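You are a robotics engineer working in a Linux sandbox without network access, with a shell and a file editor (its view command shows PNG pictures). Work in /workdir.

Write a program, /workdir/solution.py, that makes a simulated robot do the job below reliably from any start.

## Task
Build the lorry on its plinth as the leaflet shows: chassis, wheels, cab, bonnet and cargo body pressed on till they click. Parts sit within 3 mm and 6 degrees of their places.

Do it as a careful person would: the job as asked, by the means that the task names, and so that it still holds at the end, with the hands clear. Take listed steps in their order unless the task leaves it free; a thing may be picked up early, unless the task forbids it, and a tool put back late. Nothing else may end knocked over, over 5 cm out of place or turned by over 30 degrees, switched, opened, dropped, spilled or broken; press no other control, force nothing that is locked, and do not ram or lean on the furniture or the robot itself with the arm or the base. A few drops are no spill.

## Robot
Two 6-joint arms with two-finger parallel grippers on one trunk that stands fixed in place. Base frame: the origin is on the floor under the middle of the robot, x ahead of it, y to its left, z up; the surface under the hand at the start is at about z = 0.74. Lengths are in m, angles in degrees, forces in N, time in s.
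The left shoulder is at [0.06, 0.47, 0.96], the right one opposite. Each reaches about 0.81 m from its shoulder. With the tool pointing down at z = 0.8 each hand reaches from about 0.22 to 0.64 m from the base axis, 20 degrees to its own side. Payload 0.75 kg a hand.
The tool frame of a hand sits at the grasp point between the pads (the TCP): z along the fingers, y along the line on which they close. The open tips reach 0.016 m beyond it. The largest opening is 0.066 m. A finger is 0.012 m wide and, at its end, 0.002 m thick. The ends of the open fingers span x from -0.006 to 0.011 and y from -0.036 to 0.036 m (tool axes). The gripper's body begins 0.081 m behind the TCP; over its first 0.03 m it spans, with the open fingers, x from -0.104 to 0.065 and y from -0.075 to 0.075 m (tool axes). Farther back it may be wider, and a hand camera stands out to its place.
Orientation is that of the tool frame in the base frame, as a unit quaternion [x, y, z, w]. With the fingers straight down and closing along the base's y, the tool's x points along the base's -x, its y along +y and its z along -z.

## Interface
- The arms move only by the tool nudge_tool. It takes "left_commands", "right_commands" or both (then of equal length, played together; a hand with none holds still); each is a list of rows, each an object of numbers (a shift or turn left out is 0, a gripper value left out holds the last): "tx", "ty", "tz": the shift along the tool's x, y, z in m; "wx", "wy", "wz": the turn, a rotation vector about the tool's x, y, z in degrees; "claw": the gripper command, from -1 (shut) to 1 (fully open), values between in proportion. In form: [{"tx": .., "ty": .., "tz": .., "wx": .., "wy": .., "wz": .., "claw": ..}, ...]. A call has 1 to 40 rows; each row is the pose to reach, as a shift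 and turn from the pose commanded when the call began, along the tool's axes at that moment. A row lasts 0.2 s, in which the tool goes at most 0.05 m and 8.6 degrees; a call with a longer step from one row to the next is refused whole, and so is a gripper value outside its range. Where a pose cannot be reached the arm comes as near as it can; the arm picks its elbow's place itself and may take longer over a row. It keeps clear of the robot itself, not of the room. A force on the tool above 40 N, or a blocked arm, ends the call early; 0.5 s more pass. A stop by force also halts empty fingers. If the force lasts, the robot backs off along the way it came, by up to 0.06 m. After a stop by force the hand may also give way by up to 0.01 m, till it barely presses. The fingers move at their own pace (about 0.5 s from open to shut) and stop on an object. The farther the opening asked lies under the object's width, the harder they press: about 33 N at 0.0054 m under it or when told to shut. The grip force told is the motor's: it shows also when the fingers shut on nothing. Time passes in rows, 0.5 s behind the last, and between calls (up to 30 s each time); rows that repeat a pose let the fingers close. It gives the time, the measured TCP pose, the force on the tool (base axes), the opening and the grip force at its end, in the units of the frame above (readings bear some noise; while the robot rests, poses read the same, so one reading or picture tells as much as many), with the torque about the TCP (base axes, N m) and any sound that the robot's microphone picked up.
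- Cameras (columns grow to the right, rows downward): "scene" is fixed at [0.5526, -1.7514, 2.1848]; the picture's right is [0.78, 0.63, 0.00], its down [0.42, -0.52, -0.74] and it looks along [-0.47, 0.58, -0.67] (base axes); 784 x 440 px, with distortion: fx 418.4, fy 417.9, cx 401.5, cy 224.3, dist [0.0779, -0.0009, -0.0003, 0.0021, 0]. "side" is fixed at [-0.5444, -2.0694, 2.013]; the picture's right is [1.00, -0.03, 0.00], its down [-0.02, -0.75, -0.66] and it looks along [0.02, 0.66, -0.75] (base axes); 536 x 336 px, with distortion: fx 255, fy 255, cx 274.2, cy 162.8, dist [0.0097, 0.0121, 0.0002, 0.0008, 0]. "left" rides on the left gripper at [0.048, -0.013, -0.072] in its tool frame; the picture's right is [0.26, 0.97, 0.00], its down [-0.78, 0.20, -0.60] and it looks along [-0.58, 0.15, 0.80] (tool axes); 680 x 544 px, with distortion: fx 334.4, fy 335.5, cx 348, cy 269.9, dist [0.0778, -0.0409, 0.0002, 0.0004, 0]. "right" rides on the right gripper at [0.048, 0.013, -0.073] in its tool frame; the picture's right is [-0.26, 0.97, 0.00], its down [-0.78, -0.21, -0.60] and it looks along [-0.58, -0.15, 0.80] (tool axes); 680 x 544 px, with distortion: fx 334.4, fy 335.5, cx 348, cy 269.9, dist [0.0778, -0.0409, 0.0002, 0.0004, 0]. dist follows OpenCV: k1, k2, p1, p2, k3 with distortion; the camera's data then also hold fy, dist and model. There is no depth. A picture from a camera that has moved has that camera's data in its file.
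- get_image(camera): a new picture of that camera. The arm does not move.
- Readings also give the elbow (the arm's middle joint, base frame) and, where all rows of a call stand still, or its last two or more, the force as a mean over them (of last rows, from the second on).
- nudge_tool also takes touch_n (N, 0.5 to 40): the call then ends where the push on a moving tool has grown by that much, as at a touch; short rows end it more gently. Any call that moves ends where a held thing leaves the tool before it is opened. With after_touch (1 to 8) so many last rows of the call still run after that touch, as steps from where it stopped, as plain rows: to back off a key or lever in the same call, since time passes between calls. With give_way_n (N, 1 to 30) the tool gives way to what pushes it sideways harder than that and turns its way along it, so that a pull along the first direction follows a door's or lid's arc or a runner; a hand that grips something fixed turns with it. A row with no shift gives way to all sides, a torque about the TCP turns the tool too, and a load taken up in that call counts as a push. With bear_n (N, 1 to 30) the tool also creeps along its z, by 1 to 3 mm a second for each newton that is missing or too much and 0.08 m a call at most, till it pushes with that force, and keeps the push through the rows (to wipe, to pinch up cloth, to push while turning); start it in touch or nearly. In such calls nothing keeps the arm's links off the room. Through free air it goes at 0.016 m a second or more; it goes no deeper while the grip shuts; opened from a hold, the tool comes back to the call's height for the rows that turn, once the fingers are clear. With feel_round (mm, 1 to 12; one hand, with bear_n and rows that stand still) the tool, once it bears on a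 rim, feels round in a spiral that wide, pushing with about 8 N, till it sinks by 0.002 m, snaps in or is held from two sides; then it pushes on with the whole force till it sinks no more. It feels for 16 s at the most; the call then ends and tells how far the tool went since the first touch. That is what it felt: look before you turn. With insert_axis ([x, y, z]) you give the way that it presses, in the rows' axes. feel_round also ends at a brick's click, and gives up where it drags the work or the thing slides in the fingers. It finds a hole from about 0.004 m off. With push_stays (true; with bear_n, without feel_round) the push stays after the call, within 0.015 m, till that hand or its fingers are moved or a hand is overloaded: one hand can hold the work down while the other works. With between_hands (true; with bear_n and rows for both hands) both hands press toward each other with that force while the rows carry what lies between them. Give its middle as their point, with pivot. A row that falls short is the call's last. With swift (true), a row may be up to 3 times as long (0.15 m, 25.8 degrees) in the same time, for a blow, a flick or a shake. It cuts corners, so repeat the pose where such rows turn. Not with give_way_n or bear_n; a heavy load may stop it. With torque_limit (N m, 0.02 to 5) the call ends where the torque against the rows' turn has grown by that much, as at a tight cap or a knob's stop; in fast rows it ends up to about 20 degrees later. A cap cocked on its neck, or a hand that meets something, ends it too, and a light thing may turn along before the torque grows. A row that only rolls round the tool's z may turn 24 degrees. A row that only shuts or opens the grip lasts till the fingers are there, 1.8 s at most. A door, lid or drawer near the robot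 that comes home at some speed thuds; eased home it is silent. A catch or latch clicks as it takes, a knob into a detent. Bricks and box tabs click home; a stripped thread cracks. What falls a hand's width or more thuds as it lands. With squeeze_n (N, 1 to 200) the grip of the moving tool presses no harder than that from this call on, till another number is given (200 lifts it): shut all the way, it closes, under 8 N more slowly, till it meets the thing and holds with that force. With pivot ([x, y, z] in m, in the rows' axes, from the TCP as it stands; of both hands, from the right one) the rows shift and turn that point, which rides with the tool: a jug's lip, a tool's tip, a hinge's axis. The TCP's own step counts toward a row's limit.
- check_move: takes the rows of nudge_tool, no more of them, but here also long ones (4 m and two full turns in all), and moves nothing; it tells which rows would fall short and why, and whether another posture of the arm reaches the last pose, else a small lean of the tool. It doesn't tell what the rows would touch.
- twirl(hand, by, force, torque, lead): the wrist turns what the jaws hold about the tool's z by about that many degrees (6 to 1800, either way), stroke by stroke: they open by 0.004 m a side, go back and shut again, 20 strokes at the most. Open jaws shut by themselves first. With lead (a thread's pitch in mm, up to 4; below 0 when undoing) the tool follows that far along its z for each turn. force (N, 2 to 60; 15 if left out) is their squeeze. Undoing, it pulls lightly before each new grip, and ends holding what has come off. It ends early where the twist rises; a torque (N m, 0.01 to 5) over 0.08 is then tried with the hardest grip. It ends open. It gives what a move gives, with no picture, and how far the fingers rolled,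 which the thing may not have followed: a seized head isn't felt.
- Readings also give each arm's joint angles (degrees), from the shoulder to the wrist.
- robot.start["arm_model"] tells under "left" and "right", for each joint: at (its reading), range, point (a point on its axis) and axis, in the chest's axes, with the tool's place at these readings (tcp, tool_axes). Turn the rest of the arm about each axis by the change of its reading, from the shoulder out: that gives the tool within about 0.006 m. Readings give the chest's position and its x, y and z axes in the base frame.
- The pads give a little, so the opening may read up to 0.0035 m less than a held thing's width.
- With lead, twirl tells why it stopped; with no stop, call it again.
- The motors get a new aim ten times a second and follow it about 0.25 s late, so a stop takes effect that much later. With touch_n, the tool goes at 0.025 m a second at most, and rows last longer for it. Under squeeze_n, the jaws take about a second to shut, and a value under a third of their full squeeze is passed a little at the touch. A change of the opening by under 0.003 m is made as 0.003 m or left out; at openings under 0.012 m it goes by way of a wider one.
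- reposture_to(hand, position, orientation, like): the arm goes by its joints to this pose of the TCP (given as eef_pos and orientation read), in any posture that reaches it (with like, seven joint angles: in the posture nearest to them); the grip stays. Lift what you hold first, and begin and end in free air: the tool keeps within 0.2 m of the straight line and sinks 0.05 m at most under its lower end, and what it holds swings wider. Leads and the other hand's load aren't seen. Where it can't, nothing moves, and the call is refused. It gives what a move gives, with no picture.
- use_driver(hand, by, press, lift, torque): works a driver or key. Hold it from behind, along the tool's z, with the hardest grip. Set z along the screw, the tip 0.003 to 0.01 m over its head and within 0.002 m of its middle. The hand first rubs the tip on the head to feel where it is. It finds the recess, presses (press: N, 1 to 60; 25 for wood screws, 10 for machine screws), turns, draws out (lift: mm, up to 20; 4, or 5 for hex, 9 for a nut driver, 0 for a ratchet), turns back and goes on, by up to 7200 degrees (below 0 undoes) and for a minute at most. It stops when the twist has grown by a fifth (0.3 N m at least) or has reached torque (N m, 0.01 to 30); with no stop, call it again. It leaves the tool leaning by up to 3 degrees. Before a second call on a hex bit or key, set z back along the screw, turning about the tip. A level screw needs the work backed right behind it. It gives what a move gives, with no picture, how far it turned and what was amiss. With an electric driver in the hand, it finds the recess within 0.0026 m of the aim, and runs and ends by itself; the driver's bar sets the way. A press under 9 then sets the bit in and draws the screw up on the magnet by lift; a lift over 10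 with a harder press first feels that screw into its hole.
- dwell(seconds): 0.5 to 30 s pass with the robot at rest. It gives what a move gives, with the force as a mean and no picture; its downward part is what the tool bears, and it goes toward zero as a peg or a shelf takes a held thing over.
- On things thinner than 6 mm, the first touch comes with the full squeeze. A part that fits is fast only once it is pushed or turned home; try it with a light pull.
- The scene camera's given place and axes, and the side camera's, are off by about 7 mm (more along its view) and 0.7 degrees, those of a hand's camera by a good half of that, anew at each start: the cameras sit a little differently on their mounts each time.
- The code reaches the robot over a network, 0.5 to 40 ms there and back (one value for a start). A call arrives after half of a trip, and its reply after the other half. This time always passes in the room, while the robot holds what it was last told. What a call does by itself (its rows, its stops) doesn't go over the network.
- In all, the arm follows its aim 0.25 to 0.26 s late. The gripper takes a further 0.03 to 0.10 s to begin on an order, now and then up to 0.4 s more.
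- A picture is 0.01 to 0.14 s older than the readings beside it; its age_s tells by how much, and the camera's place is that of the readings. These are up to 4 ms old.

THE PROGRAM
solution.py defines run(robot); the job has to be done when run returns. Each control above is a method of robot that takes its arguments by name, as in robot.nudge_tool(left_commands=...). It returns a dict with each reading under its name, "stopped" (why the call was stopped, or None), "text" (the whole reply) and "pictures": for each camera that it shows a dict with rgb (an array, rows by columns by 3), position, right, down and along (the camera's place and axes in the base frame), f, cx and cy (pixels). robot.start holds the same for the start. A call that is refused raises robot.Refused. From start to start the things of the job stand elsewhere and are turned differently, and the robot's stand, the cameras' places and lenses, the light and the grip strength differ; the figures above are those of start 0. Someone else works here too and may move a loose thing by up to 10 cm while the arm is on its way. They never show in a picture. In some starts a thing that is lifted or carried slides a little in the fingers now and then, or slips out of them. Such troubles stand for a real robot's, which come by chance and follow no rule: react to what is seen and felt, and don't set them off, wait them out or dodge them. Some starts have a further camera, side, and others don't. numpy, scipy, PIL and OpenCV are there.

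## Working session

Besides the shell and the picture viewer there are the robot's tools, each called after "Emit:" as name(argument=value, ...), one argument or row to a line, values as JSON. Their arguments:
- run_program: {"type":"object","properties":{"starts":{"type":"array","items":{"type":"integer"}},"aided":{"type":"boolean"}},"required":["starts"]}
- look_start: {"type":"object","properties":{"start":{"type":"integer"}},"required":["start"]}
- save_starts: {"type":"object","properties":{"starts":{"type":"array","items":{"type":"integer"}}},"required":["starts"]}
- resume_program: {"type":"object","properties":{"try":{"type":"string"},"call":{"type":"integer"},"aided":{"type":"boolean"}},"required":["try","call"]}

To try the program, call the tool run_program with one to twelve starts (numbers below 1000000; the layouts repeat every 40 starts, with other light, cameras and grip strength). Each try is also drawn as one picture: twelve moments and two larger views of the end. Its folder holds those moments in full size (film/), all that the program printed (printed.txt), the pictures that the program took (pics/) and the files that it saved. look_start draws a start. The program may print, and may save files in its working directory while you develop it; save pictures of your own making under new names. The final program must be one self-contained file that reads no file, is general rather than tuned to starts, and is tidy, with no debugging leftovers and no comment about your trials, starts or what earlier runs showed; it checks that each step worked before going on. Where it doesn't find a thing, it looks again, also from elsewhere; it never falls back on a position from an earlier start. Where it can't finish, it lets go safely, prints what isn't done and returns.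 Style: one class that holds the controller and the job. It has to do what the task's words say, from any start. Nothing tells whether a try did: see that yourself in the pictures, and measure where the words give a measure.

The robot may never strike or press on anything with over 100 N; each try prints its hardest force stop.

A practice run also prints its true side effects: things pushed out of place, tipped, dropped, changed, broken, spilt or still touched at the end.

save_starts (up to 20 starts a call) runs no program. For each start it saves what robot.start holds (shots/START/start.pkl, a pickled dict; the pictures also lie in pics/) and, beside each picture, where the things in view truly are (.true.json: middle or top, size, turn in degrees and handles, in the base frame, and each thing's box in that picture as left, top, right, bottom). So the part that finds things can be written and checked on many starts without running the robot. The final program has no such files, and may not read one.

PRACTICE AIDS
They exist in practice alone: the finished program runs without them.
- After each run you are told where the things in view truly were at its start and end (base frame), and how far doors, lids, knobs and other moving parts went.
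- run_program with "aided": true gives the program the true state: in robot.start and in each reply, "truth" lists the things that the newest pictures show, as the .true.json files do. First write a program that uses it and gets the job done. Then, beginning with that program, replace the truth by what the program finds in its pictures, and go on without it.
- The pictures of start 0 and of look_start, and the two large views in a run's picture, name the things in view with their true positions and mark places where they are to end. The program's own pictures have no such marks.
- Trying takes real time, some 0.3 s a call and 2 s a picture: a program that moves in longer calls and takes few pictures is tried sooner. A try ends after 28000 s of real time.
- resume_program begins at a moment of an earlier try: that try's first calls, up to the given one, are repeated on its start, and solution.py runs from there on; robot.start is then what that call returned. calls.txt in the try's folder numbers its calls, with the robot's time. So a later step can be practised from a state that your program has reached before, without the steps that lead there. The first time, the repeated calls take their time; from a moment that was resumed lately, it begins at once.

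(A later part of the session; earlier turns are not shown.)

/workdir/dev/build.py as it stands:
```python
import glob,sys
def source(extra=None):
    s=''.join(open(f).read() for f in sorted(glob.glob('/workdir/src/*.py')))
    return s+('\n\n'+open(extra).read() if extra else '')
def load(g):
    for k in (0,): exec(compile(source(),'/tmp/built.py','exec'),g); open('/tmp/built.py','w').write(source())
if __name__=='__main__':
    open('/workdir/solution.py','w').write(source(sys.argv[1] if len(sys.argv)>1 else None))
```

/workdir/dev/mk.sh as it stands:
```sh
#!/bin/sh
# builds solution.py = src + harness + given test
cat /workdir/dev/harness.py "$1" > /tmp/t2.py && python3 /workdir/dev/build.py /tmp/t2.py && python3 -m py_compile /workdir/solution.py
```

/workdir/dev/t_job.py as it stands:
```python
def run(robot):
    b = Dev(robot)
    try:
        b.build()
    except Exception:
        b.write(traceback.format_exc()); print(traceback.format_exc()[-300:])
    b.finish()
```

Emit:
run_program(
  starts=[1,2,19,12],
  aided=true,
)

```text
start 1: the program ran to its end; ended at 1133 s after 870 calls; force stops 0; side effects: none; picture: runs/032_start1/film.png
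truly, at the start (base frame, m): slate plinth middle [0.463, 0.061, 0.768], turned -91.0 degrees; lorry engine middle [0.338, 0.317, 0.765], turned -90.0 degrees; lorry radiator middle [0.353, 0.383, 0.77], turned -137.0 degrees; lorry seat middle [0.51, 0.492, 0.77], turned 170.0 degrees; lorry seat middle [0.503, 0.368, 0.77], turned 77.0 degrees; steering column middle [0.52, 0.417, 0.767], turned 155.0 degrees; lorry windscreen middle [0.573, -0.262, 0.767], turned -91.0 degrees; cab roof middle [0.553, -0.14, 0.756], turned -91.0 degrees; lorry fuel tank middle [0.593, 0.442, 0.763], turned -168.0 degrees; oil drum middle [0.465, -0.118, 0.769], turned -91.0 degrees; oil drum middle [0.482, -0.3, 0.769], turned 74.0 degrees; tailgate middle [0.531, -0.261, 0.761], turned -91.0 degrees; lorry chassis middle [0.458, 0.217, 0.764], turned -90.0 degrees; lorry cab middle [0.578, 0.335, 0.787], turned -90.0 degrees; lorry bonnet middle [0.427, 0.351, 0.773], turned -90.0 degrees; cargo body middle [0.347, -0.139, 0.772], turned -91.0 degrees
truly, at the end (base frame, m): slate plinth middle [0.464, 0.074, 0.768], turned -90.0 degrees; lorry engine middle [0.338, 0.317, 0.765], turned -90.0 degrees; lorry radiator middle [0.353, 0.383, 0.77], turned -137.0 degrees; lorry seat middle [0.445, 0.095, 0.829], turned -90.0 degrees; lorry windscreen middle [0.408, 0.075, 0.851], turned -90.0 degrees; cab roof middle [0.433, 0.075, 0.878], turned -90.0 degrees; lorry fuel tank middle [0.593, 0.442, 0.763], turned -168.0 degrees; oil drum middle [0.465, -0.118, 0.769], turned -91.0 degrees; oil drum middle [0.482, -0.3, 0.769], turned 74.0 degrees; tailgate middle [0.531, -0.261, 0.761], turned -91.0 degrees; lorry chassis middle [0.462, 0.074, 0.79], turned -90.0 degrees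; lorry cab middle [0.433, 0.074, 0.838], turned -90.0 degrees; lorry bonnet middle [0.427, 0.351, 0.773], turned -90.0 degrees; cargo body middle [0.347, -0.139, 0.772], turned -91.0 degrees; lorry wheel middle [0.342, 0.453, 0.774], turned 149.0 degrees; lorry wheel middle [0.432, 0.453, 0.774], turned 149.0 degrees
Setback: the chassis is not where it was
Not done: step 2 (wheel), step 3 (wheel), step 4 (wheel), step 5 (wheel), step 6 (radiator), step 7 (engine), step 9 (bonnet), step 15 (tank), step 16 (cargo), step 17 (drum), step 18 (drum), step 19 (wheel), step 20 (tailgate)

start 2: the program ran to its end; ended at 998 s after 744 calls; force stops 0; side effects: none; picture: runs/032_start2/film.png
truly, at the start (base frame, m): slate plinth middle [0.404, 0.054, 0.768], turned -92.0 degrees; lorry engine middle [0.288, 0.317, 0.765], turned -90.0 degrees; lorry radiator middle [0.371, 0.517, 0.746], turned 175.0 degrees; lorry seat middle [0.458, 0.457, 0.77], turned -90.0 degrees; lorry seat middle [0.458, 0.395, 0.77], turned -90.0 degrees; steering column middle [0.458, 0.323, 0.767], turned -90.0 degrees; lorry windscreen middle [0.544, -0.242, 0.767], turned -86.0 degrees; cab roof middle [0.514, -0.122, 0.756], turned -86.0 degrees; lorry fuel tank middle [0.532, 0.443, 0.763], turned -90.0 degrees; oil drum middle [0.407, -0.075, 0.769], turned -87.0 degrees; tailgate middle [0.502, -0.245, 0.761], turned -86.0 degrees; lorry chassis middle [0.408, 0.217, 0.764], turned -90.0 degrees; lorry cab middle [0.528, 0.335, 0.787], turned -90.0 degrees; lorry bonnet middle [0.377, 0.351, 0.773], turned -90.0 degrees; cargo body middle [0.298, -0.13, 0.772], turned -5.0 degrees; lorry wheel middle [0.292, 0.453, 0.774], turned 150.0 degrees
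truly, at the end (base frame, m): slate plinth middle [0.408, 0.075, 0.768], turned -92.0 degrees; lorry engine middle [0.288, 0.317, 0.765], turned -90.0 degrees; lorry seat middle [0.39, 0.097, 0.829], turned -92.0 degrees; lorry windscreen middle [0.351, 0.077, 0.851], turned -91.0 degrees; cab roof middle [0.377, 0.076, 0.878], turned -92.0 degrees; lorry fuel tank middle [0.532, 0.443, 0.763], turned -90.0 degrees; oil drum middle [0.407, -0.075, 0.769], turned -87.0 degrees; oil drum middle [0.281, -0.28, 0.769], turned -18.0 degrees; tailgate middle [0.502, -0.245, 0.761], turned -86.0 degrees; lorry chassis middle [0.406, 0.075, 0.79], turned -92.0 degrees; lorry cab middle [0.377, 0.076, 0.838], turned -92.0 degrees; lorry bonnet middle [0.377, 0.351, 0.773], turned -90.0 degrees; cargo body middle [0.298, -0.13, 0.772], turned -5.0 degrees; lorry wheel middle [0.382, 0.453, 0.774], turned 149.0 degrees; lorry wheel middle [0.294, -0.369, 0.775], turned -179.0 degrees; lorry wheel middle [0.384, -0.363, 0.775], turned -179.0 degrees
Not done: step 2 (wheel), step 3 (wheel), step 4 (wheel), step 5 (wheel), step 6 (radiator), step 7 (engine), step 9 (bonnet), step 15 (tank), step 16 (cargo), step 17 (drum), step 18 (drum), step 19 (wheel), step 20 (tailgate)

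start 19: the program ran to its end; ended at 1038 s after 771 calls; force stops 0; side effects: none; picture: runs/032_start19/film.png
truly, at the start (base frame, m): slate plinth middle [0.465, 0.101, 0.768], turned -91.0 degrees; lorry engine middle [0.316, 0.356, 0.765], turned -155.0 degrees; lorry radiator middle [0.377, 0.567, 0.75], turned 109.0 degrees; lorry seat middle [0.358, 0.432, 0.77], turned 107.0 degrees; lorry seat middle [0.492, 0.521, 0.77], turned 170.0 degrees; steering column middle [0.501, 0.366, 0.767], turned -170.0 degrees; lorry windscreen middle [0.6, -0.203, 0.767], turned -90.0 degrees; cab roof middle [0.578, -0.081, 0.756], turned -90.0 degrees; lorry fuel tank middle [0.582, 0.493, 0.763], turned -90.0 degrees; oil drum middle [0.52, -0.059, 0.769], turned 90.0 degrees; oil drum middle [0.51, -0.237, 0.769], turned 96.0 degrees; tailgate middle [0.558, -0.203, 0.761], turned -90.0 degrees; lorry chassis middle [0.458, 0.267, 0.764], turned -90.0 degrees; lorry cab middle [0.578, 0.385, 0.787], turned -90.0 degrees; lorry bonnet middle [0.427, 0.401, 0.773], turned -90.0 degrees; cargo body middle [0.365, -0.059, 0.772], turned -68.0 degrees
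truly, at the end (base frame, m): slate plinth middle [0.469, 0.106, 0.768], turned -90.0 degrees; lorry engine middle [0.316, 0.356, 0.765], turned -155.0 degrees; lorry radiator middle [0.377, 0.567, 0.75], turned 109.0 degrees; lorry seat middle [0.45, 0.085, 0.829], turned -90.0 degrees; lorry seat middle [0.45, 0.127, 0.829], turned -90.0 degrees; lorry windscreen middle [0.412, 0.106, 0.851], turned -90.0 degrees; cab roof middle [0.438, 0.106, 0.878], turned -90.0 degrees; lorry fuel tank middle [0.582, 0.493, 0.763], turned -90.0 degrees; oil drum middle [0.519, -0.059, 0.769], turned 90.0 degrees; oil drum middle [0.509, -0.237, 0.769], turned 96.0 degrees; tailgate middle [0.557, -0.203, 0.761], turned -90.0 degrees; lorry chassis middle [0.467, 0.106, 0.79], turned -90.0 degrees; lorry cab middle [0.438, 0.106, 0.838], turned -90.0 degrees; lorry bonnet middle [0.427, 0.401, 0.773], turned -90.0 degrees; cargo body middle [0.364, -0.059, 0.772], turned -68.0 degrees; lorry wheel middle [0.342, 0.503, 0.774], turned 150.0 degrees
Not done: step 2 (wheel), step 3 (wheel), step 4 (wheel), step 5 (wheel), step 6 (radiator), step 7 (engine), step 9 (bonnet), step 15 (tank), step 16 (cargo), step 17 (drum), step 18 (drum), step 19 (wheel), step 20 (tailgate)

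start 12: the program ran to its end; ended at 833 s after 534 calls; force stops 0; side effects: none; picture: runs/032_start12/film.png
truly, at the start (base frame, m): slate plinth middle [0.408, 0.1, 0.768], turned -88.0 degrees; lorry engine middle [0.288, 0.367, 0.765], turned -90.0 degrees; lorry radiator middle [0.261, 0.45, 0.77], turned 59.0 degrees; lorry seat middle [0.509, 0.568, 0.753], turned -85.0 degrees; lorry seat middle [0.456, 0.431, 0.77], turned -173.0 degrees; lorry windscreen middle [0.55, -0.203, 0.767], turned -90.0 degrees; cab roof middle [0.528, -0.081, 0.756], turned -90.0 degrees; lorry fuel tank middle [0.568, 0.475, 0.763], turned 122.0 degrees; oil drum middle [0.48, 0.015, 0.76], turned -6.0 degrees; oil drum middle [0.429, -0.183, 0.769], turned -7.0 degrees; tailgate middle [0.508, -0.203, 0.761], turned -90.0 degrees; lorry chassis middle [0.408, 0.267, 0.764], turned -90.0 degrees; lorry cab middle [0.528, 0.385, 0.787], turned -90.0 degrees; lorry bonnet middle [0.377, 0.401, 0.773], turned -90.0 degrees; cargo body middle [0.393, -0.067, 0.772], turned -93.0 degrees; lorry wheel middle [0.292, 0.503, 0.774], turned 150.0 degrees
truly, at the end (base frame, m): slate plinth middle [0.408, 0.099, 0.768], turned -89.0 degrees; lorry engine middle [0.288, 0.367, 0.765], turned -90.0 degrees; lorry radiator middle [0.261, 0.45, 0.77], turned 59.0 degrees; lorry seat middle [0.509, 0.568, 0.753], turned -85.0 degrees; lorry seat middle [0.456, 0.431, 0.77], turned -173.0 degrees; lorry windscreen middle [0.55, -0.203, 0.767], turned -90.0 degrees; cab roof middle [0.528, -0.081, 0.756], turned -90.0 degrees; lorry fuel tank middle [0.568, 0.475, 0.763], turned 122.0 degrees; oil drum middle [0.479, 0.011, 0.76], turned -5.0 degrees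; oil drum middle [0.429, -0.183, 0.769], turned -7.0 degrees; tailgate middle [0.508, -0.203, 0.761], turned -90.0 degrees; lorry chassis middle [0.406, 0.099, 0.79], turned -89.0 degrees; lorry cab middle [0.528, 0.385, 0.787], turned -90.0 degrees; lorry bonnet middle [0.377, 0.401, 0.773], turned -90.0 degrees; cargo body middle [0.393, -0.067, 0.772], turned -93.0 degrees; lorry wheel middle [0.307, 0.138, 0.781], turned 1.0 degrees
Not done: step 6 (radiator), step 7 (engine), step 8 (cab), step 9 (bonnet), step 10 (steering), step 11 (seat), step 12 (seat), step 13 (windscreen), step 14 (roof), step 15 (tank), step 16 (cargo), step 17 (drum), step 18 (drum), step 19 (wheel), step 20 (tailgate)
```

```bash
cd /workdir; for s in 1 2 19 12; do echo == $s; grep -E "SETBACK|: tow|: found|push back|again|faked|heard: (pop|thud|snap)|result|crept" runs/032_start$s/log.txt | grep -v judge | cut -c1-170; done
```

```text
== 1
  132 0 chassis: SETBACK RuntimeError('the chassis is not where it was') 
  274 0 chassis: crept [-0.5 -0.2  1.5] [-0.1  0.1 -0. ]
  #146 nudge_ l n3 [ 0.1 -8.3  8.3] F[ 5.5 -7.4 21.1] w39.2 g33 heard: snap
  287 0 chassis: result [0.9 0.2 0.3] score 0.65 click True 
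  287 7 cab: tow left 0.9 [-83.4  14.8  -0.1] [-0.  -0.   0.2]
  343 7 cab: found [ 4.7  2.4 -0.1] [0.  0.  0.2]
  393 7 cab: crept [ 0.  -0.   1.6] [ 0.3  0.3 -0. ]
  #234 nudge_ l n3 [4.5 1.1 4.5] F[-0.9 -2.7 24.8] w59.2 g33 heard: snap
  407 7 cab: result [0.4 0.3 0.3] score 0.64 click True 
  476 9 steering: crept [-5.1 -0.1 14. ] [-0.5 -0.2  0.2]
  501 9 steering: crept [0.1 0.3 0.2] [ 0.1 -0.8  0.3]
  508 9 steering: result [0.4 0.2 0.3] score 0.41 click False 
  656 10 seat: crept [ 1.2  5.5 10.7] [ 0.2 -0.   0.7]
  714 10 seat: crept [ 0.2 -0.7 -0.4] [-0.5 -0.7 -0.3]
  721 10 seat: result [ 0.3 -0.7  2.3] score 0.56 click False 
  839 11 seat: crept [-1.9 -5.  12.2] [ 0.  -0.2  0.5]
  881 11 seat: crept [ 0.2 -0.6  0.3] [-0.4 -0.1 -0.7]
  888 11 seat: result [ 0.6 -0.2  1.3] score 0.52 click False 
  958 12 windscreen: crept [-0.1 -0.6 -0.5] [ 0.  -0.1 -0.1]
  965 12 windscreen: result [ 0.3 -0.4  0.4] score 0.60 click False 
 1067 13 roof: crept [-0.2  0.5 -0.2] [-0.1  0.1  0.1]
 1072 13 roof: result [ 0.4 -0.5  0.3] score 0.74 click False 
 1072 end: push back left [[-1.6, -1.4, -0.1], [-0.3, -0.5, 0.5]] [ 78.2 -10.5   0. ] [ 0.   0.  -0.5]
 1133 end: found [ 1.4  7.2 -0. ] [0.  0.  0.8]
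== 2
  172 0 chassis: crept [-0.1 -0.2  1.5] [ 0.7 -0.  -0. ]
  #97 nudge_ l n3 [0.2 1.  4.8] F[ 2.3 -2.  24.4] w39.2 g32 heard: snap
  186 0 chassis: result [0.3 0.2 0.6] score 0.64 click True 
  186 7 cab: tow left 0.3 [-25.8  19.9   0. ] [-0.   0.   1.6]
  242 7 cab: found [-0.1  1.8 -0.1] [ 0.  -0.  -1.6]
  290 7 cab: crept [-0.  -0.1  1.7] [ 0.5  0.5 -0. ]
  296 7 cab: faked click 
  296 7 cab: result [0.4 1.4 0.3] score 0.64 click True 
  367 9 steering: crept [-4.8  0.  13.4] [ 0.2 -1.   0.4]
  392 9 steering: crept [0.4 0.7 0.1] [ 0.1 -0.6  0. ]
  398 9 steering: result [0.5 0.2 0.2] score 0.40 click False 
  529 10 seat: crept [ 0.6  4.1 12.8] [ 0.1 -0.3  0.7]
  552 10 seat: crept [-0.3 -0.1  0.7] [-0.1 -0.2  0.1]
  559 10 seat: result [0.1 0.7 1. ] score 0.55 click False 
  689 11 seat: crept [-1.4 -4.8 12.8] [ 0.4 -0.1  0.6]
  710 11 seat: crept [0.2 0.2 0.2] [0.8 0.8 0.6]
  718 11 seat: result [0.5 0.7 2.2] score 0.56 click False 
  782 12 windscreen: crept [-0.1 -0.9 -0.5] [-0.1  0.   0. ]
  797 12 windscreen: result [ 0.5 -0.3  0.3] score 0.63 click False 
  887 13 roof: crept [ 0.1  0.7 -0.4] [-0.1 -0.3 -0.3]
  902 13 roof: again 7 
  #715 nudge_ l n3 [ 1.5 -1.8  3.7] F[ 1.1 -2.3 23.1] w0.0 g25 heard: snap
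  949 13 roof: result [0.8 0.  0.5] score 0.62 click False 
  949 end: push back left [[-1.4, -0.2, 0.9], [-0.8, 0.2, 1.3]] [26.1 -3.4  0. ] [-0.   0.  -0.1]
  998 end: found [ 3.2  3.4 -0. ] [-0.  -0.   0.1]
== 19
  185 0 chassis: crept [0.1 0.1 1.5] [-0.1 -0.  -0.1]
  #109 nudge_ l n3 [-0.8  3.7  5.2] F[ 2.6 -2.  26.5] w39.3 g33 head pan, tilt: [5.9, 55.0] | heard: snap
  198 0 chassis: result [0.5 0.5 0.4] score 0.58 click True 
  198 7 cab: tow left 0.4 [-86.3  -1.8   0.3] [-0.  -0.   1.7]
  261 7 cab: found [ 0.2  0.6 -0.3] [ 0.   0.  -0.1]
  316 7 cab: crept [-0.  -0.4  1.3] [-0.1  0.  -0.1]
  321 7 cab: faked click 
  321 7 cab: result [0.3 1.5 0.3] score 0.60 click True 
  392 9 steering: crept [-5.   0.3 13.5] [0.2 0.1 0. ]
  418 9 steering: crept [0.3 0.3 0.4] [ 0.  -1.  -0.2]
  424 9 steering: result [0.6 0.1 0.8] score 0.41 click False 
  510 10 seat: crept [ 1.3  5.6 10.9] [-0.2 -0.2  0.2]
  534 10 seat: crept [-0.1 -0.8 -0.3] [ 0.   0.7 -0.2]
  541 10 seat: result [ 0.1 -0.8  2.1] score 0.52 click False 
  674 11 seat: crept [-1.4 -3.5 11.1] [0.1 0.  0.4]
  693 11 seat: crept [ 0.4 -0.3 -0.4] [-0.5  0.4  0.2]
  700 11 seat: result [ 0.9 -0.4  1.6] score 0.49 click False 
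  770 12 windscreen: crept [-1.4 -1.4 12.1] [-0.6 -0.   0. ]
  801 12 windscreen: crept [-0.4  0.9 -0. ] [-0.2  0.  -0.6]
  816 12 windscreen: result [ 0.9 -0.3  0.5] score 0.55 click False 
  918 13 roof: crept [-0.   0.6 -0.4] [-0.1 -0.1  0.3]
  933 13 roof: again 7 
  #739 nudge_ l n3 [0.5 1.9 3.7] F[ 0.7 -1.5 22.6] w0.0 g25 head pan, tilt: [5.9, 55.0] | heard: snap
  978 13 roof: result [ 0.9 -0.5  0.6] score 0.61 click False 
  978 end: push back left [[-1.6, -0.4, 0.9], [inf, inf, inf]] [85.9 -0.5  0. ] [ 0.  -0.  -1.6]
 1038 end: found [ 4.2  5.3 -0. ] [ 0.  -0.   0.8]
== 12
  206 0 chassis: crept [-0.  -0.1  1.7] [ 0.1 -0.1 -0.2]
  #121 nudge_ l n3 [1.5 2.8 6.1] F[ 1.8 -0.6 21.7] w39.3 g33 heard: snap
  220 0 chassis: result [0.5 0.7 0.7] score 0.62 click True 
  282 1 wheel: crept [-0.7  0.1  1.1] [0.  0.4 0.5]
  #199 nudge_ l n3 [3.8 1.3 1.6] F[ 0.1 26.6  7.9] w51.6 g32 heard: snap
  338 1 wheel: result [0.1 0.  0.2] score 0.59 click True 
  456 2 wheel: crept [0.8 0.1 1.8] [ 0.1 -1.4  0.1]
  #354 nudge_ l n3 [8.6 2.3 5.4] F[ 1.9 24.2  8.4] w0.0 g26 heard: snap
  584 2 wheel: result [0.7 1.1 1. ] score 0.55 click True 
  646 3 wheel: crept [0.3 0.1 0.9] [-0.3 -0.2 -0.1]
  #435 nudge_ r n3 [ 4.1 -3.   0.4] F[  1.7 -18.5   4.5] w52.0 g33 heard: snap
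  701 3 wheel: result [ 0.4 -0.3  0.1] score 0.56 click True 
  766 4 wheel: crept [ 0.3 -0.3  1.5] [-0.1 -1.1 -0.1]
  #520 nudge_ r n3 [-8.1 11.5  2.8] F[  1.8 -14.7  -0.5] w52.0 g33 heard: snap
  824 4 wheel: result [0.3 0.2 2. ] score 0.48 click True 
```

```bash
cd /workdir && cp -r src dev/bak/src_032 && sh dev/mk.sh dev/t_job.py && df -h /workdir | tail -1 && du -sh runs
```

```text
/dev/vda        252G   11G   71G  13% /
8.2G	runs
```

Emit:
run_program(
  starts=[40,43,45,48,49,55,56,57],
  aided=true,
)

```text
start 40: the program ran to its end; ended at 3539 s after 3059 calls; force stops 0; side effects: none; picture: runs/033_start40/film.png
truly, at the start (base frame, m): slate plinth middle [0.505, 0.102, 0.768], turned -92.0 degrees; lorry engine middle [0.388, 0.367, 0.765], turned -90.0 degrees; lorry radiator middle [0.382, 0.437, 0.77], turned -90.0 degrees; lorry seat middle [0.558, 0.507, 0.77], turned -90.0 degrees; lorry seat middle [0.558, 0.445, 0.77], turned -90.0 degrees; steering column middle [0.471, 0.552, 0.759], turned -15.0 degrees; lorry windscreen middle [0.635, -0.176, 0.767], turned -85.0 degrees; cab roof middle [0.602, -0.057, 0.756], turned -85.0 degrees; lorry fuel tank middle [0.632, 0.493, 0.763], turned -90.0 degrees; oil drum middle [0.504, -0.059, 0.769], turned -134.0 degrees; oil drum middle [0.339, -0.225, 0.769], turned -103.0 degrees; tailgate middle [0.593, -0.18, 0.761], turned -85.0 degrees; lorry chassis middle [0.508, 0.267, 0.764], turned -90.0 degrees; lorry cab middle [0.628, 0.385, 0.787], turned -90.0 degrees; lorry bonnet middle [0.477, 0.401, 0.773], turned -90.0 degrees; cargo body middle [0.397, -0.078, 0.772], turned -85.0 degrees
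truly, at the end (base frame, m): slate plinth middle [0.504, 0.101, 0.768], turned -93.0 degrees; lorry engine middle [0.408, 0.106, 0.815], turned -93.0 degrees; lorry radiator middle [0.372, 0.108, 0.82], turned -92.0 degrees; lorry seat middle [0.486, 0.123, 0.829], turned -93.0 degrees; steering column middle [0.46, 0.083, 0.827], turned -131.0 degrees; cab roof middle [0.473, 0.103, 0.878], turned -93.0 degrees; lorry fuel tank middle [0.515, 0.101, 0.813], turned 87.0 degrees; oil drum middle [0.555, 0.121, 0.835], turned 155.0 degrees; oil drum middle [0.553, 0.077, 0.835], turned -165.0 degrees; lorry chassis middle [0.502, 0.101, 0.79], turned -93.0 degrees; lorry cab middle [0.473, 0.103, 0.838], turned -93.0 degrees; lorry bonnet middle [0.407, 0.106, 0.817], turned -93.0 degrees; cargo body middle [0.589, 0.097, 0.822], turned -93.0 degrees; lorry wheel middle [0.406, 0.147, 0.781], turned -3.0 degrees; lorry wheel middle [0.591, 0.138, 0.781], turned 177.0 degrees; lorry wheel middle [0.402, 0.065, 0.781], turned 177.0 degrees
Setback: the seat does not go down
Setback: the seat does not go down
Setback: the tank has caught on something
The lorry is built.

start 43: the program ran to its end; ended at 984 s after 577 calls; force stops 0; side effects: none; picture: runs/033_start43/film.png
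truly, at the start (base frame, m): slate plinth middle [0.362, 0.045, 0.768], turned -89.0 degrees; lorry engine middle [0.433, 0.502, 0.763], turned -167.0 degrees; lorry radiator middle [0.265, 0.483, 0.77], turned -7.0 degrees; lorry seat middle [0.443, 0.436, 0.77], turned 100.0 degrees; lorry seat middle [0.392, 0.429, 0.77], turned 152.0 degrees; steering column middle [0.391, 0.288, 0.767], turned 71.0 degrees; lorry windscreen middle [0.5, -0.253, 0.767], turned -90.0 degrees; cab roof middle [0.478, -0.131, 0.756], turned -90.0 degrees; lorry fuel tank middle [0.482, 0.443, 0.763], turned -90.0 degrees; oil drum middle [0.402, -0.144, 0.769], turned 48.0 degrees; oil drum middle [0.42, -0.303, 0.769], turned -130.0 degrees; tailgate middle [0.458, -0.253, 0.761], turned -90.0 degrees; lorry chassis middle [0.365, 0.188, 0.764], turned 91.0 degrees; lorry cab middle [0.478, 0.335, 0.787], turned -90.0 degrees; lorry bonnet middle [0.327, 0.351, 0.773], turned -90.0 degrees; cargo body middle [0.272, -0.108, 0.772], turned -91.0 degrees
truly, at the end (base frame, m): slate plinth middle [0.386, 0.048, 0.768], turned -90.0 degrees; lorry engine middle [0.433, 0.502, 0.763], turned -167.0 degrees; lorry radiator middle [0.265, 0.483, 0.77], turned -7.0 degrees; lorry seat middle [0.443, 0.436, 0.77], turned 100.0 degrees; lorry seat middle [0.392, 0.429, 0.77], turned 152.0 degrees; steering column middle [0.391, 0.288, 0.767], turned 72.0 degrees; lorry windscreen middle [0.5, -0.253, 0.767], turned -90.0 degrees; cab roof middle [0.478, -0.131, 0.756], turned -90.0 degrees; lorry fuel tank middle [0.482, 0.443, 0.763], turned -90.0 degrees; oil drum middle [0.402, -0.144, 0.769], turned 48.0 degrees; oil drum middle [0.42, -0.303, 0.769], turned -130.0 degrees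; tailgate middle [0.458, -0.253, 0.761], turned -90.0 degrees; lorry chassis middle [0.384, 0.048, 0.79], turned -90.0 degrees; lorry cab middle [0.478, 0.335, 0.787], turned -90.0 degrees; lorry bonnet middle [0.327, 0.351, 0.773], turned -90.0 degrees; cargo body middle [0.272, -0.108, 0.772], turned -91.0 degrees
Setback: stopped in row 4 (left hand): the held thing left the tool; the commanded pose is now the measured one
Setback: no way to press
Setback: no way to press
Setback: no way to press
Setback: no way to press
Setback: no way to press
Setback: no way to press
Setback: no way to press
Setback: no way to press
Not done: step 4 (wheel), step 5 (wheel), step 6 (radiator), step 7 (engine), step 8 (cab), step 9 (bonnet), step 10 (steering), step 11 (seat), step 12 (seat), step 13 (windscreen), step 14 (roof), step 15 (tank), step 16 (cargo), step 17 (drum), step 18 (drum), step 19 (wheel), step 20 (tailgate)

start 45: the program ran to its end; ended at 2285 s after 1768 calls; force stops 0; side effects: none; picture: runs/033_start45/film.png
truly, at the start (base frame, m): slate plinth middle [0.4, 0.106, 0.768], turned -94.0 degrees; lorry engine middle [0.267, 0.415, 0.765], turned 78.0 degrees; lorry radiator middle [0.383, 0.549, 0.762], turned 7.0 degrees; lorry seat middle [0.477, 0.524, 0.77], turned -55.0 degrees; lorry seat middle [0.459, 0.432, 0.77], turned -45.0 degrees; steering column middle [0.458, 0.373, 0.767], turned -90.0 degrees; lorry windscreen middle [0.549, -0.204, 0.767], turned -88.0 degrees; cab roof middle [0.522, -0.083, 0.756], turned -88.0 degrees; lorry fuel tank middle [0.532, 0.493, 0.763], turned -90.0 degrees; oil drum middle [0.452, -0.076, 0.769], turned -115.0 degrees; oil drum middle [0.266, -0.22, 0.769], turned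 68.0 degrees; tailgate middle [0.507, -0.206, 0.761], turned -88.0 degrees; lorry chassis middle [0.408, 0.267, 0.764], turned -90.0 degrees; lorry cab middle [0.528, 0.385, 0.787], turned -90.0 degrees; lorry bonnet middle [0.377, 0.401, 0.773], turned -90.0 degrees; cargo body middle [0.284, -0.067, 0.772], turned -2.0 degrees
truly, at the end (base frame, m): slate plinth middle [0.401, 0.106, 0.768], turned -94.0 degrees; lorry engine middle [0.305, 0.113, 0.815], turned -94.0 degrees; lorry radiator middle [0.269, 0.116, 0.82], turned -94.0 degrees; lorry seat middle [0.38, 0.086, 0.829], turned -93.0 degrees; lorry seat middle [0.383, 0.128, 0.829], turned -96.0 degrees; lorry windscreen middle [0.344, 0.11, 0.851], turned -94.0 degrees; cab roof middle [0.37, 0.108, 0.878], turned -94.0 degrees; lorry fuel tank middle [0.412, 0.105, 0.813], turned 86.0 degrees; oil drum middle [0.453, 0.124, 0.835], turned -167.0 degrees; oil drum middle [0.449, 0.08, 0.835], turned -4.0 degrees; tailgate middle [0.54, 0.096, 0.827], turned -94.0 degrees; lorry chassis middle [0.399, 0.106, 0.79], turned -94.0 degrees; lorry cab middle [0.37, 0.108, 0.838], turned -94.0 degrees; lorry bonnet middle [0.304, 0.113, 0.817], turned -94.0 degrees; cargo body middle [0.486, 0.1, 0.822], turned -94.0 degrees; lorry wheel middle [0.304, 0.154, 0.781], turned -4.0 degrees
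Setback: the cab is not where it was
The lorry is built.

start 48: the program ran to its end; ended at 1072 s after 677 calls; force stops 0; side effects: none; picture: runs/033_start48/film.png
truly, at the start (base frame, m): slate plinth middle [0.477, 0.054, 0.768], turned -90.0 degrees; lorry engine middle [0.312, 0.331, 0.765], turned 105.0 degrees; lorry radiator middle [0.332, 0.387, 0.77], turned -90.0 degrees; lorry seat middle [0.528, 0.465, 0.77], turned -7.0 degrees; lorry seat middle [0.464, 0.522, 0.753], turned -93.0 degrees; steering column middle [0.498, 0.291, 0.767], turned -10.0 degrees; lorry windscreen middle [0.59, -0.234, 0.767], turned -91.0 degrees; cab roof middle [0.569, -0.112, 0.756], turned -91.0 degrees; lorry fuel tank middle [0.582, 0.443, 0.763], turned -90.0 degrees; oil drum middle [0.488, -0.056, 0.769], turned -103.0 degrees; oil drum middle [0.478, -0.315, 0.769], turned 37.0 degrees; tailgate middle [0.548, -0.233, 0.761], turned -91.0 degrees; lorry chassis middle [0.458, 0.217, 0.764], turned -90.0 degrees; lorry cab middle [0.578, 0.335, 0.787], turned -90.0 degrees; lorry bonnet middle [0.427, 0.351, 0.773], turned -90.0 degrees; cargo body middle [0.363, -0.111, 0.772], turned -91.0 degrees
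truly, at the end (base frame, m): slate plinth middle [0.477, 0.053, 0.768], turned -91.0 degrees; lorry engine middle [0.312, 0.331, 0.765], turned 105.0 degrees; lorry radiator middle [0.332, 0.387, 0.77], turned -90.0 degrees; lorry seat middle [0.528, 0.465, 0.77], turned -7.0 degrees; steering column middle [0.498, 0.291, 0.767], turned -10.0 degrees; lorry windscreen middle [0.59, -0.234, 0.767], turned -91.0 degrees; cab roof middle [0.569, -0.112, 0.756], turned -91.0 degrees; lorry fuel tank middle [0.582, 0.443, 0.763], turned -90.0 degrees; oil drum middle [0.488, -0.056, 0.769], turned -103.0 degrees; oil drum middle [0.478, -0.315, 0.769], turned 37.0 degrees; tailgate middle [0.548, -0.233, 0.761], turned -91.0 degrees; lorry chassis middle [0.475, 0.053, 0.79], turned -91.0 degrees; lorry cab middle [0.578, 0.335, 0.787], turned -90.0 degrees; lorry bonnet middle [0.427, 0.351, 0.773], turned -90.0 degrees; cargo body middle [0.363, -0.111, 0.772], turned -91.0 degrees; lorry wheel middle [0.378, 0.096, 0.781], turned -1.0 degrees
Setback: the wheel is not seated
Setback: no way to press
Setback: no way to press
Setback: no way to press
Setback: no way to press
Setback: no way to press
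Setback: no way to press
Setback: no way to press
Setback: no way to press
Not done: step 4 (wheel), step 5 (wheel), step 6 (radiator), step 7 (engine), step 8 (cab), step 9 (bonnet), step 10 (steering), step 11 (seat), step 12 (seat), step 13 (windscreen), step 14 (roof), step 15 (tank), step 16 (cargo), step 17 (drum), step 18 (drum), step 19 (wheel), step 20 (tailgate)

start 49: the program ran to its end; ended at 2739 s after 2014 calls; force stops 0; side effects: none; picture: runs/033_start49/film.png
truly, at the start (base frame, m): slate plinth middle [0.408, 0.093, 0.768], turned -92.0 degrees; lorry engine middle [0.288, 0.367, 0.765], turned -90.0 degrees; lorry radiator middle [0.378, 0.475, 0.77], turned 1.0 degrees; lorry seat middle [0.467, 0.502, 0.77], turned 12.0 degrees; lorry seat middle [0.29, 0.424, 0.77], turned 40.0 degrees; steering column middle [0.464, 0.343, 0.767], turned 72.0 degrees; lorry windscreen middle [0.55, -0.203, 0.767], turned -90.0 degrees; cab roof middle [0.528, -0.081, 0.756], turned -90.0 degrees; lorry fuel tank middle [0.532, 0.493, 0.763], turned -90.0 degrees; oil drum middle [0.436, -0.022, 0.769], turned -65.0 degrees; oil drum middle [0.508, -0.3, 0.769], turned -177.0 degrees; tailgate middle [0.508, -0.203, 0.761], turned -90.0 degrees; lorry chassis middle [0.408, 0.267, 0.764], turned -90.0 degrees; lorry cab middle [0.528, 0.385, 0.787], turned -90.0 degrees; lorry bonnet middle [0.377, 0.401, 0.773], turned -90.0 degrees; cargo body middle [0.289, -0.082, 0.772], turned 176.0 degrees
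truly, at the end (base frame, m): slate plinth middle [0.403, 0.091, 0.768], turned -91.0 degrees; lorry engine middle [0.307, 0.093, 0.815], turned -91.0 degrees; lorry radiator middle [0.271, 0.095, 0.82], turned -91.0 degrees; lorry seat middle [0.383, 0.071, 0.829], turned -91.0 degrees; lorry seat middle [0.384, 0.113, 0.829], turned -91.0 degrees; lorry windscreen middle [0.346, 0.093, 0.851], turned -91.0 degrees; cab roof middle [0.372, 0.092, 0.878], turned -91.0 degrees; lorry fuel tank middle [0.414, 0.091, 0.813], turned 89.0 degrees; oil drum middle [0.453, 0.112, 0.835], turned -64.0 degrees; oil drum middle [0.452, 0.068, 0.835], turned -170.0 degrees; tailgate middle [0.542, 0.088, 0.827], turned -91.0 degrees; lorry chassis middle [0.401, 0.091, 0.79], turned -91.0 degrees; lorry cab middle [0.372, 0.092, 0.838], turned -91.0 degrees; lorry bonnet middle [0.306, 0.094, 0.817], turned -91.0 degrees; cargo body middle [0.488, 0.089, 0.822], turned -91.0 degrees; lorry wheel middle [0.304, 0.135, 0.781], turned -1.0 degrees
Setback: stopped in row 5 (left hand): the held thing left the tool; the commanded pose is now the measured one
Setback: the roof is not where it was
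Setback: stopped in row 13 (left hand): the held thing left the tool; the commanded pose is now the measured one
Setback: the tank sits badly in the fingers
Setback: the tank sits badly in the fingers
The lorry is built.

start 55: the program ran to its end; ended at 2668 s after 2033 calls; force stops 0; side effects: none; picture: runs/033_start55/film.png
truly, at the start (base frame, m): slate plinth middle [0.513, 0.04, 0.768], turned -85.0 degrees; lorry engine middle [0.389, 0.304, 0.765], turned -89.0 degrees; lorry radiator middle [0.375, 0.381, 0.77], turned 39.0 degrees; lorry seat middle [0.412, 0.513, 0.752], turned -19.0 degrees; lorry seat middle [0.586, 0.406, 0.77], turned -60.0 degrees; steering column middle [0.527, 0.32, 0.767], turned -93.0 degrees; lorry windscreen middle [0.638, -0.253, 0.767], turned -89.0 degrees; cab roof middle [0.614, -0.132, 0.756], turned -89.0 degrees; lorry fuel tank middle [0.63, 0.436, 0.763], turned -89.0 degrees; oil drum middle [0.5, -0.085, 0.769], turned 158.0 degrees; oil drum middle [0.611, -0.391, 0.769], turned 79.0 degrees; tailgate middle [0.596, -0.254, 0.761], turned -89.0 degrees; lorry chassis middle [0.512, 0.207, 0.764], turned -89.0 degrees; lorry cab middle [0.629, 0.328, 0.787], turned -89.0 degrees; lorry bonnet middle [0.462, 0.328, 0.773], turned -87.0 degrees; cargo body middle [0.408, -0.137, 0.772], turned -89.0 degrees
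truly, at the end (base frame, m): slate plinth middle [0.511, 0.061, 0.768], turned -85.0 degrees; lorry engine middle [0.415, 0.053, 0.816], turned -85.0 degrees; lorry radiator middle [0.379, 0.05, 0.82], turned -85.0 degrees; lorry windscreen middle [0.454, 0.057, 0.851], turned -85.0 degrees; cab roof middle [0.48, 0.059, 0.878], turned -85.0 degrees; oil drum middle [0.558, 0.087, 0.835], turned 71.0 degrees; oil drum middle [0.562, 0.044, 0.835], turned 146.0 degrees; tailgate middle [0.649, 0.073, 0.827], turned -85.0 degrees; lorry chassis middle [0.509, 0.061, 0.79], turned -85.0 degrees; lorry cab middle [0.48, 0.059, 0.838], turned -85.0 degrees; lorry bonnet middle [0.414, 0.053, 0.817], turned -85.0 degrees; cargo body middle [0.595, 0.068, 0.822], turned -85.0 degrees; lorry wheel middle [0.408, 0.094, 0.781], turned 5.0 degrees; lorry wheel middle [0.592, 0.109, 0.781], turned -175.0 degrees; lorry wheel middle [0.414, 0.012, 0.781], turned -175.0 degrees; lorry wheel middle [0.599, 0.027, 0.781], turned 5.0 degrees
Setback: the seat sits badly in the fingers
The lorry is built.

start 56: the program ran to its end; ended at 2568 s after 1945 calls; force stops 0; side effects: none; picture: runs/033_start56/film.png
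truly, at the start (base frame, m): slate plinth middle [0.527, 0.055, 0.768], turned -90.0 degrees; lorry engine middle [0.388, 0.317, 0.765], turned -90.0 degrees; lorry radiator middle [0.401, 0.362, 0.77], turned 149.0 degrees; lorry seat middle [0.57, 0.522, 0.753], turned -92.0 degrees; lorry seat middle [0.475, 0.502, 0.767], turned -49.0 degrees; steering column middle [0.547, 0.353, 0.767], turned -84.0 degrees; lorry windscreen middle [0.646, -0.265, 0.767], turned -92.0 degrees; cab roof middle [0.583, -0.131, 0.756], turned 0.0 degrees; lorry fuel tank middle [0.632, 0.443, 0.763], turned -90.0 degrees; oil drum middle [0.546, -0.058, 0.761], turned -165.0 degrees; oil drum middle [0.387, -0.278, 0.769], turned 85.0 degrees; tailgate middle [0.604, -0.264, 0.761], turned -92.0 degrees; lorry chassis middle [0.508, 0.217, 0.764], turned -90.0 degrees; lorry cab middle [0.628, 0.335, 0.787], turned -90.0 degrees; lorry bonnet middle [0.477, 0.351, 0.773], turned -90.0 degrees; cargo body middle [0.434, -0.122, 0.772], turned -116.0 degrees
truly, at the end (base frame, m): slate plinth middle [0.524, 0.076, 0.768], turned -91.0 degrees; lorry radiator middle [0.392, 0.077, 0.82], turned 89.0 degrees; lorry seat middle [0.505, 0.096, 0.829], turned -90.0 degrees; lorry windscreen middle [0.467, 0.076, 0.851], turned -90.0 degrees; cab roof middle [0.493, 0.076, 0.878], turned -90.0 degrees; lorry fuel tank middle [0.535, 0.075, 0.813], turned 89.0 degrees; oil drum middle [0.574, 0.053, 0.835], turned -137.0 degrees; oil drum middle [0.574, 0.097, 0.835], turned -132.0 degrees; tailgate middle [0.663, 0.074, 0.827], turned -90.0 degrees; lorry chassis middle [0.522, 0.076, 0.79], turned -91.0 degrees; lorry cab middle [0.493, 0.076, 0.838], turned -90.0 degrees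; lorry bonnet middle [0.427, 0.076, 0.817], turned -91.0 degrees; cargo body middle [0.609, 0.075, 0.822], turned -90.0 degrees; lorry wheel middle [0.424, 0.117, 0.781], turned -1.0 degrees; lorry wheel middle [0.609, 0.116, 0.781], turned 179.0 degrees; lorry wheel middle [0.424, 0.035, 0.781], turned 179.0 degrees
The lorry is built.

start 57: the program ran to its end; ended at 2396 s after 1835 calls; force stops 0; side effects: none; picture: runs/033_start57/film.png
truly, at the start (base frame, m): slate plinth middle [0.456, 0.024, 0.768], turned -88.0 degrees; lorry engine middle [0.338, 0.317, 0.765], turned -90.0 degrees; lorry radiator middle [0.341, 0.4, 0.77], turned 8.0 degrees; lorry seat middle [0.492, 0.453, 0.77], turned -63.0 degrees; lorry seat middle [0.417, 0.523, 0.753], turned -75.0 degrees; steering column middle [0.52, 0.395, 0.767], turned -110.0 degrees; lorry windscreen middle [0.6, -0.253, 0.767], turned -90.0 degrees; cab roof middle [0.578, -0.131, 0.756], turned -90.0 degrees; lorry fuel tank middle [0.582, 0.443, 0.763], turned -90.0 degrees; oil drum middle [0.505, -0.127, 0.769], turned 19.0 degrees; oil drum middle [0.338, -0.301, 0.769], turned 27.0 degrees; tailgate middle [0.558, -0.253, 0.761], turned -90.0 degrees; lorry chassis middle [0.458, 0.217, 0.764], turned -90.0 degrees; lorry cab middle [0.578, 0.335, 0.787], turned -90.0 degrees; lorry bonnet middle [0.429, 0.333, 0.773], turned 75.0 degrees; cargo body middle [0.372, -0.133, 0.772], turned -90.0 degrees
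truly, at the end (base frame, m): slate plinth middle [0.452, 0.062, 0.768], turned -87.0 degrees; lorry radiator middle [0.32, 0.056, 0.82], turned -87.0 degrees; lorry seat middle [0.431, 0.082, 0.829], turned -87.0 degrees; lorry windscreen middle [0.395, 0.059, 0.851], turned -87.0 degrees; cab roof middle [0.42, 0.061, 0.878], turned -87.0 degrees; lorry fuel tank middle [0.462, 0.062, 0.813], turned 93.0 degrees; oil drum middle [0.5, 0.086, 0.835], turned 124.0 degrees; oil drum middle [0.502, 0.042, 0.835], turned 148.0 degrees; tailgate middle [0.59, 0.068, 0.827], turned -87.0 degrees; lorry chassis middle [0.45, 0.062, 0.79], turned -87.0 degrees; lorry cab middle [0.421, 0.06, 0.838], turned -87.0 degrees; lorry bonnet middle [0.355, 0.057, 0.817], turned -87.0 degrees; cargo body middle [0.537, 0.066, 0.822], turned -87.0 degrees; lorry wheel middle [0.35, 0.098, 0.781], turned 3.0 degrees; lorry wheel middle [0.535, 0.107, 0.781], turned -177.0 degrees; lorry wheel middle [0.354, 0.016, 0.781], turned -177.0 degrees
Setback: the chassis is not where it was
The lorry is built.
```

```bash
cd /workdir; for s in 43 48; do echo == $s; grep -E "SETBACK|: tow|: found|push back|again|faked|heard: (pop|thud|snap)|result|crept|  at |plan " runs/033_start$s/log.txt | grep -v judge | cut -c1-170 | head -40; done
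```

```text
== 43
   98 0 chassis: plan left 0.3 regrasp False hands 0 [-9.1 -0.  29.4] [179.6   0.   11.8]
  144 0 chassis: SETBACK RuntimeError('stopped in row 4 (left hand): the held thing left the tool; the commanded pose is now the measured one') 
    at attempt><lambda>>fit>insert>hover>travel>follow>drive
  219 0 chassis: plan left 0.3 regrasp False hands 0 [-2.   0.  30.4] [  0.  172.5   0. ]
  290 0 chassis: crept [0.2 0.3 1.3] [ 0.2  0.1 -0.1]
  #153 nudge_ l n3 [0.8 5.6 6. ] F[ 1.7 -4.9 20.3] w39.4 g28 heard: snap
  302 0 chassis: result [ 0.6 -0.1  0.4] score 0.57 click True 
  302 1 wheel: tow left 0.8 [26.  -1.3 -0.1] [ 0.  0. -2.]
  353 1 wheel: found [-1.8  2.3  0.1] [-0.  -0.   1.3]
  353 1 wheel: plan left 1.5 regrasp False hands 0 [12.4  0.  -2. ] [ -0.  -97.5  -0. ]
  408 1 wheel: crept [-0.7  0.3  1.8] [ 0.3  0.5 -0.1]
  #264 nudge_ l n3 [-7.8 -3.1 -6.9] F[ 3.  19.2  0.7] w51.9 g28 heard: snap
  474 1 wheel: result [0.2 0.3 1.3] score 0.50 click True 
  474 2 wheel: plan left 0.7 regrasp False hands 0 [-11.4   0.    5.1] [ 0.  97.5  0. ]
  536 2 wheel: crept [ 0.8 -0.3  1.2] [ 0.3 -0.6 -0. ]
  #348 nudge_ l n3 [7.5 4.3 0. ] F[ 0.  23.1 12.6] w51.9 g28 heard: snap
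  596 2 wheel: result [0.2 0.1 0.3] score 0.64 click True 
  596 3 wheel: plan right 1.5 regrasp False hands 0 [-12.5  -0.   -0.4] [142.8   0.  109.6]
  665 3 wheel: crept [0.3 0.2 1.5] [-0.1 -0.2 -0.3]
  752 3 wheel: SETBACK RuntimeError('no way to press') 
    at attempt><lambda>>fit>confirm>press_home>poke>fail
  783 3 wheel: SETBACK RuntimeError('no way to press') 
    at attempt><lambda>>fit>confirm>press_home>poke>fail
  815 3 wheel: SETBACK RuntimeError('no way to press') 
    at attempt><lambda>>fit>confirm>press_home>poke>fail
  846 3 wheel: SETBACK RuntimeError('no way to press') 
    at attempt><lambda>>fit>confirm>press_home>poke>fail
  876 3 wheel: SETBACK RuntimeError('no way to press') 
    at attempt><lambda>>fit>confirm>press_home>poke>fail
  907 3 wheel: SETBACK RuntimeError('no way to press') 
    at attempt><lambda>>fit>confirm>press_home>poke>fail
  941 3 wheel: SETBACK RuntimeError('no way to press') 
    at attempt><lambda>>fit>confirm>press_home>poke>fail
  974 3 wheel: SETBACK RuntimeError('no way to press') 
    at attempt><lambda>>fit>confirm>press_home>poke>fail
== 48
   94 0 chassis: plan left 0.7 regrasp False hands 0 [-10.6  -0.   28.7] [178.5   0.   23.5]
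  176 0 chassis: crept [ 0.  -0.4  1.3] [ 0.  -0.  -0.2]
  #96 nudge_ l n3 [-0.6 -3.8  5.8] F[-0.2 -0.2 16.7] w39.3 g33 heard: snap
  188 0 chassis: result [0.6 0.3 0.5] score 0.59 click True 
  188 1 wheel: plan left 0.8 regrasp False hands 0 [11.4 -0.   5.1] [-135.3   -0.   118.7]
  250 1 wheel: crept [-0.8  0.5  1.3] [0.2 0.7 0.1]
  #168 nudge_ l n3 [3.1 2.2 0.8] F[-1.5 21.   7.6] w50.5 g33 heard: snap
  303 1 wheel: result [1.1 0.1 0.6] score 0.55 click True 
  303 2 wheel: plan left 0.8 regrasp False hands 0 [-10.7   0.    6.6] [  0. 105.   0.]
  356 2 wheel: crept [ 1.  -0.   1.4] [0.2 0.2 0.1]
  524 2 wheel: result [0.9 1.5 2.1] score 0.51 click False 
  524 2 wheel: SETBACK RuntimeError('the wheel is not seated') 
    at attempt><lambda>>fit>confirm>fail
  532 2 wheel: plan left 1.2 regrasp False hands 0 [ 9.7 -0.   7.9] [-149.7   -0.   100. ]
  589 2 wheel: crept [-1.1  0.1  1.5] [-0.1 -0.   0.2]
  #453 nudge_ l n3 [5.5 8.5 5.2] F[-4.7 24.2  4.8] w0.0 g23 heard: snap
  707 2 wheel: result [0.3 0.3 2.2] score 0.51 click True 
  707 3 wheel: plan right 1.2 regrasp False hands 0 [-8.6  0.   9.1] [  0. 120.   0.]
  772 3 wheel: crept [-0.3  0.3  1.1] [-0.1  0.3 -0.2]
  857 3 wheel: SETBACK RuntimeError('no way to press') 
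    at attempt><lambda>>fit>confirm>press_home>poke>fail
  886 3 wheel: SETBACK RuntimeError('no way to press') 
    at attempt><lambda>>fit>confirm>press_home>poke>fail
  916 3 wheel: SETBACK RuntimeError('no way to press') 
    at attempt><lambda>>fit>confirm>press_home>poke>fail
  946 3 wheel: SETBACK RuntimeError('no way to press') 
    at attempt><lambda>>fit>confirm>press_home>poke>fail
  976 3 wheel: SETBACK RuntimeError('no way to press') 
    at attempt><lambda>>fit>confirm>press_home>poke>fail
 1004 3 wheel: SETBACK RuntimeError('no way to press') 
    at attempt><lambda>>fit>confirm>press_home>poke>fail
 1034 3 wheel: SETBACK RuntimeError('no way to press') 
    at attempt><lambda>>fit>confirm>press_home>poke>fail
 1062 3 wheel: SETBACK RuntimeError('no way to press') 
    at attempt><lambda>>fit>confirm>press_home>poke>fail
```

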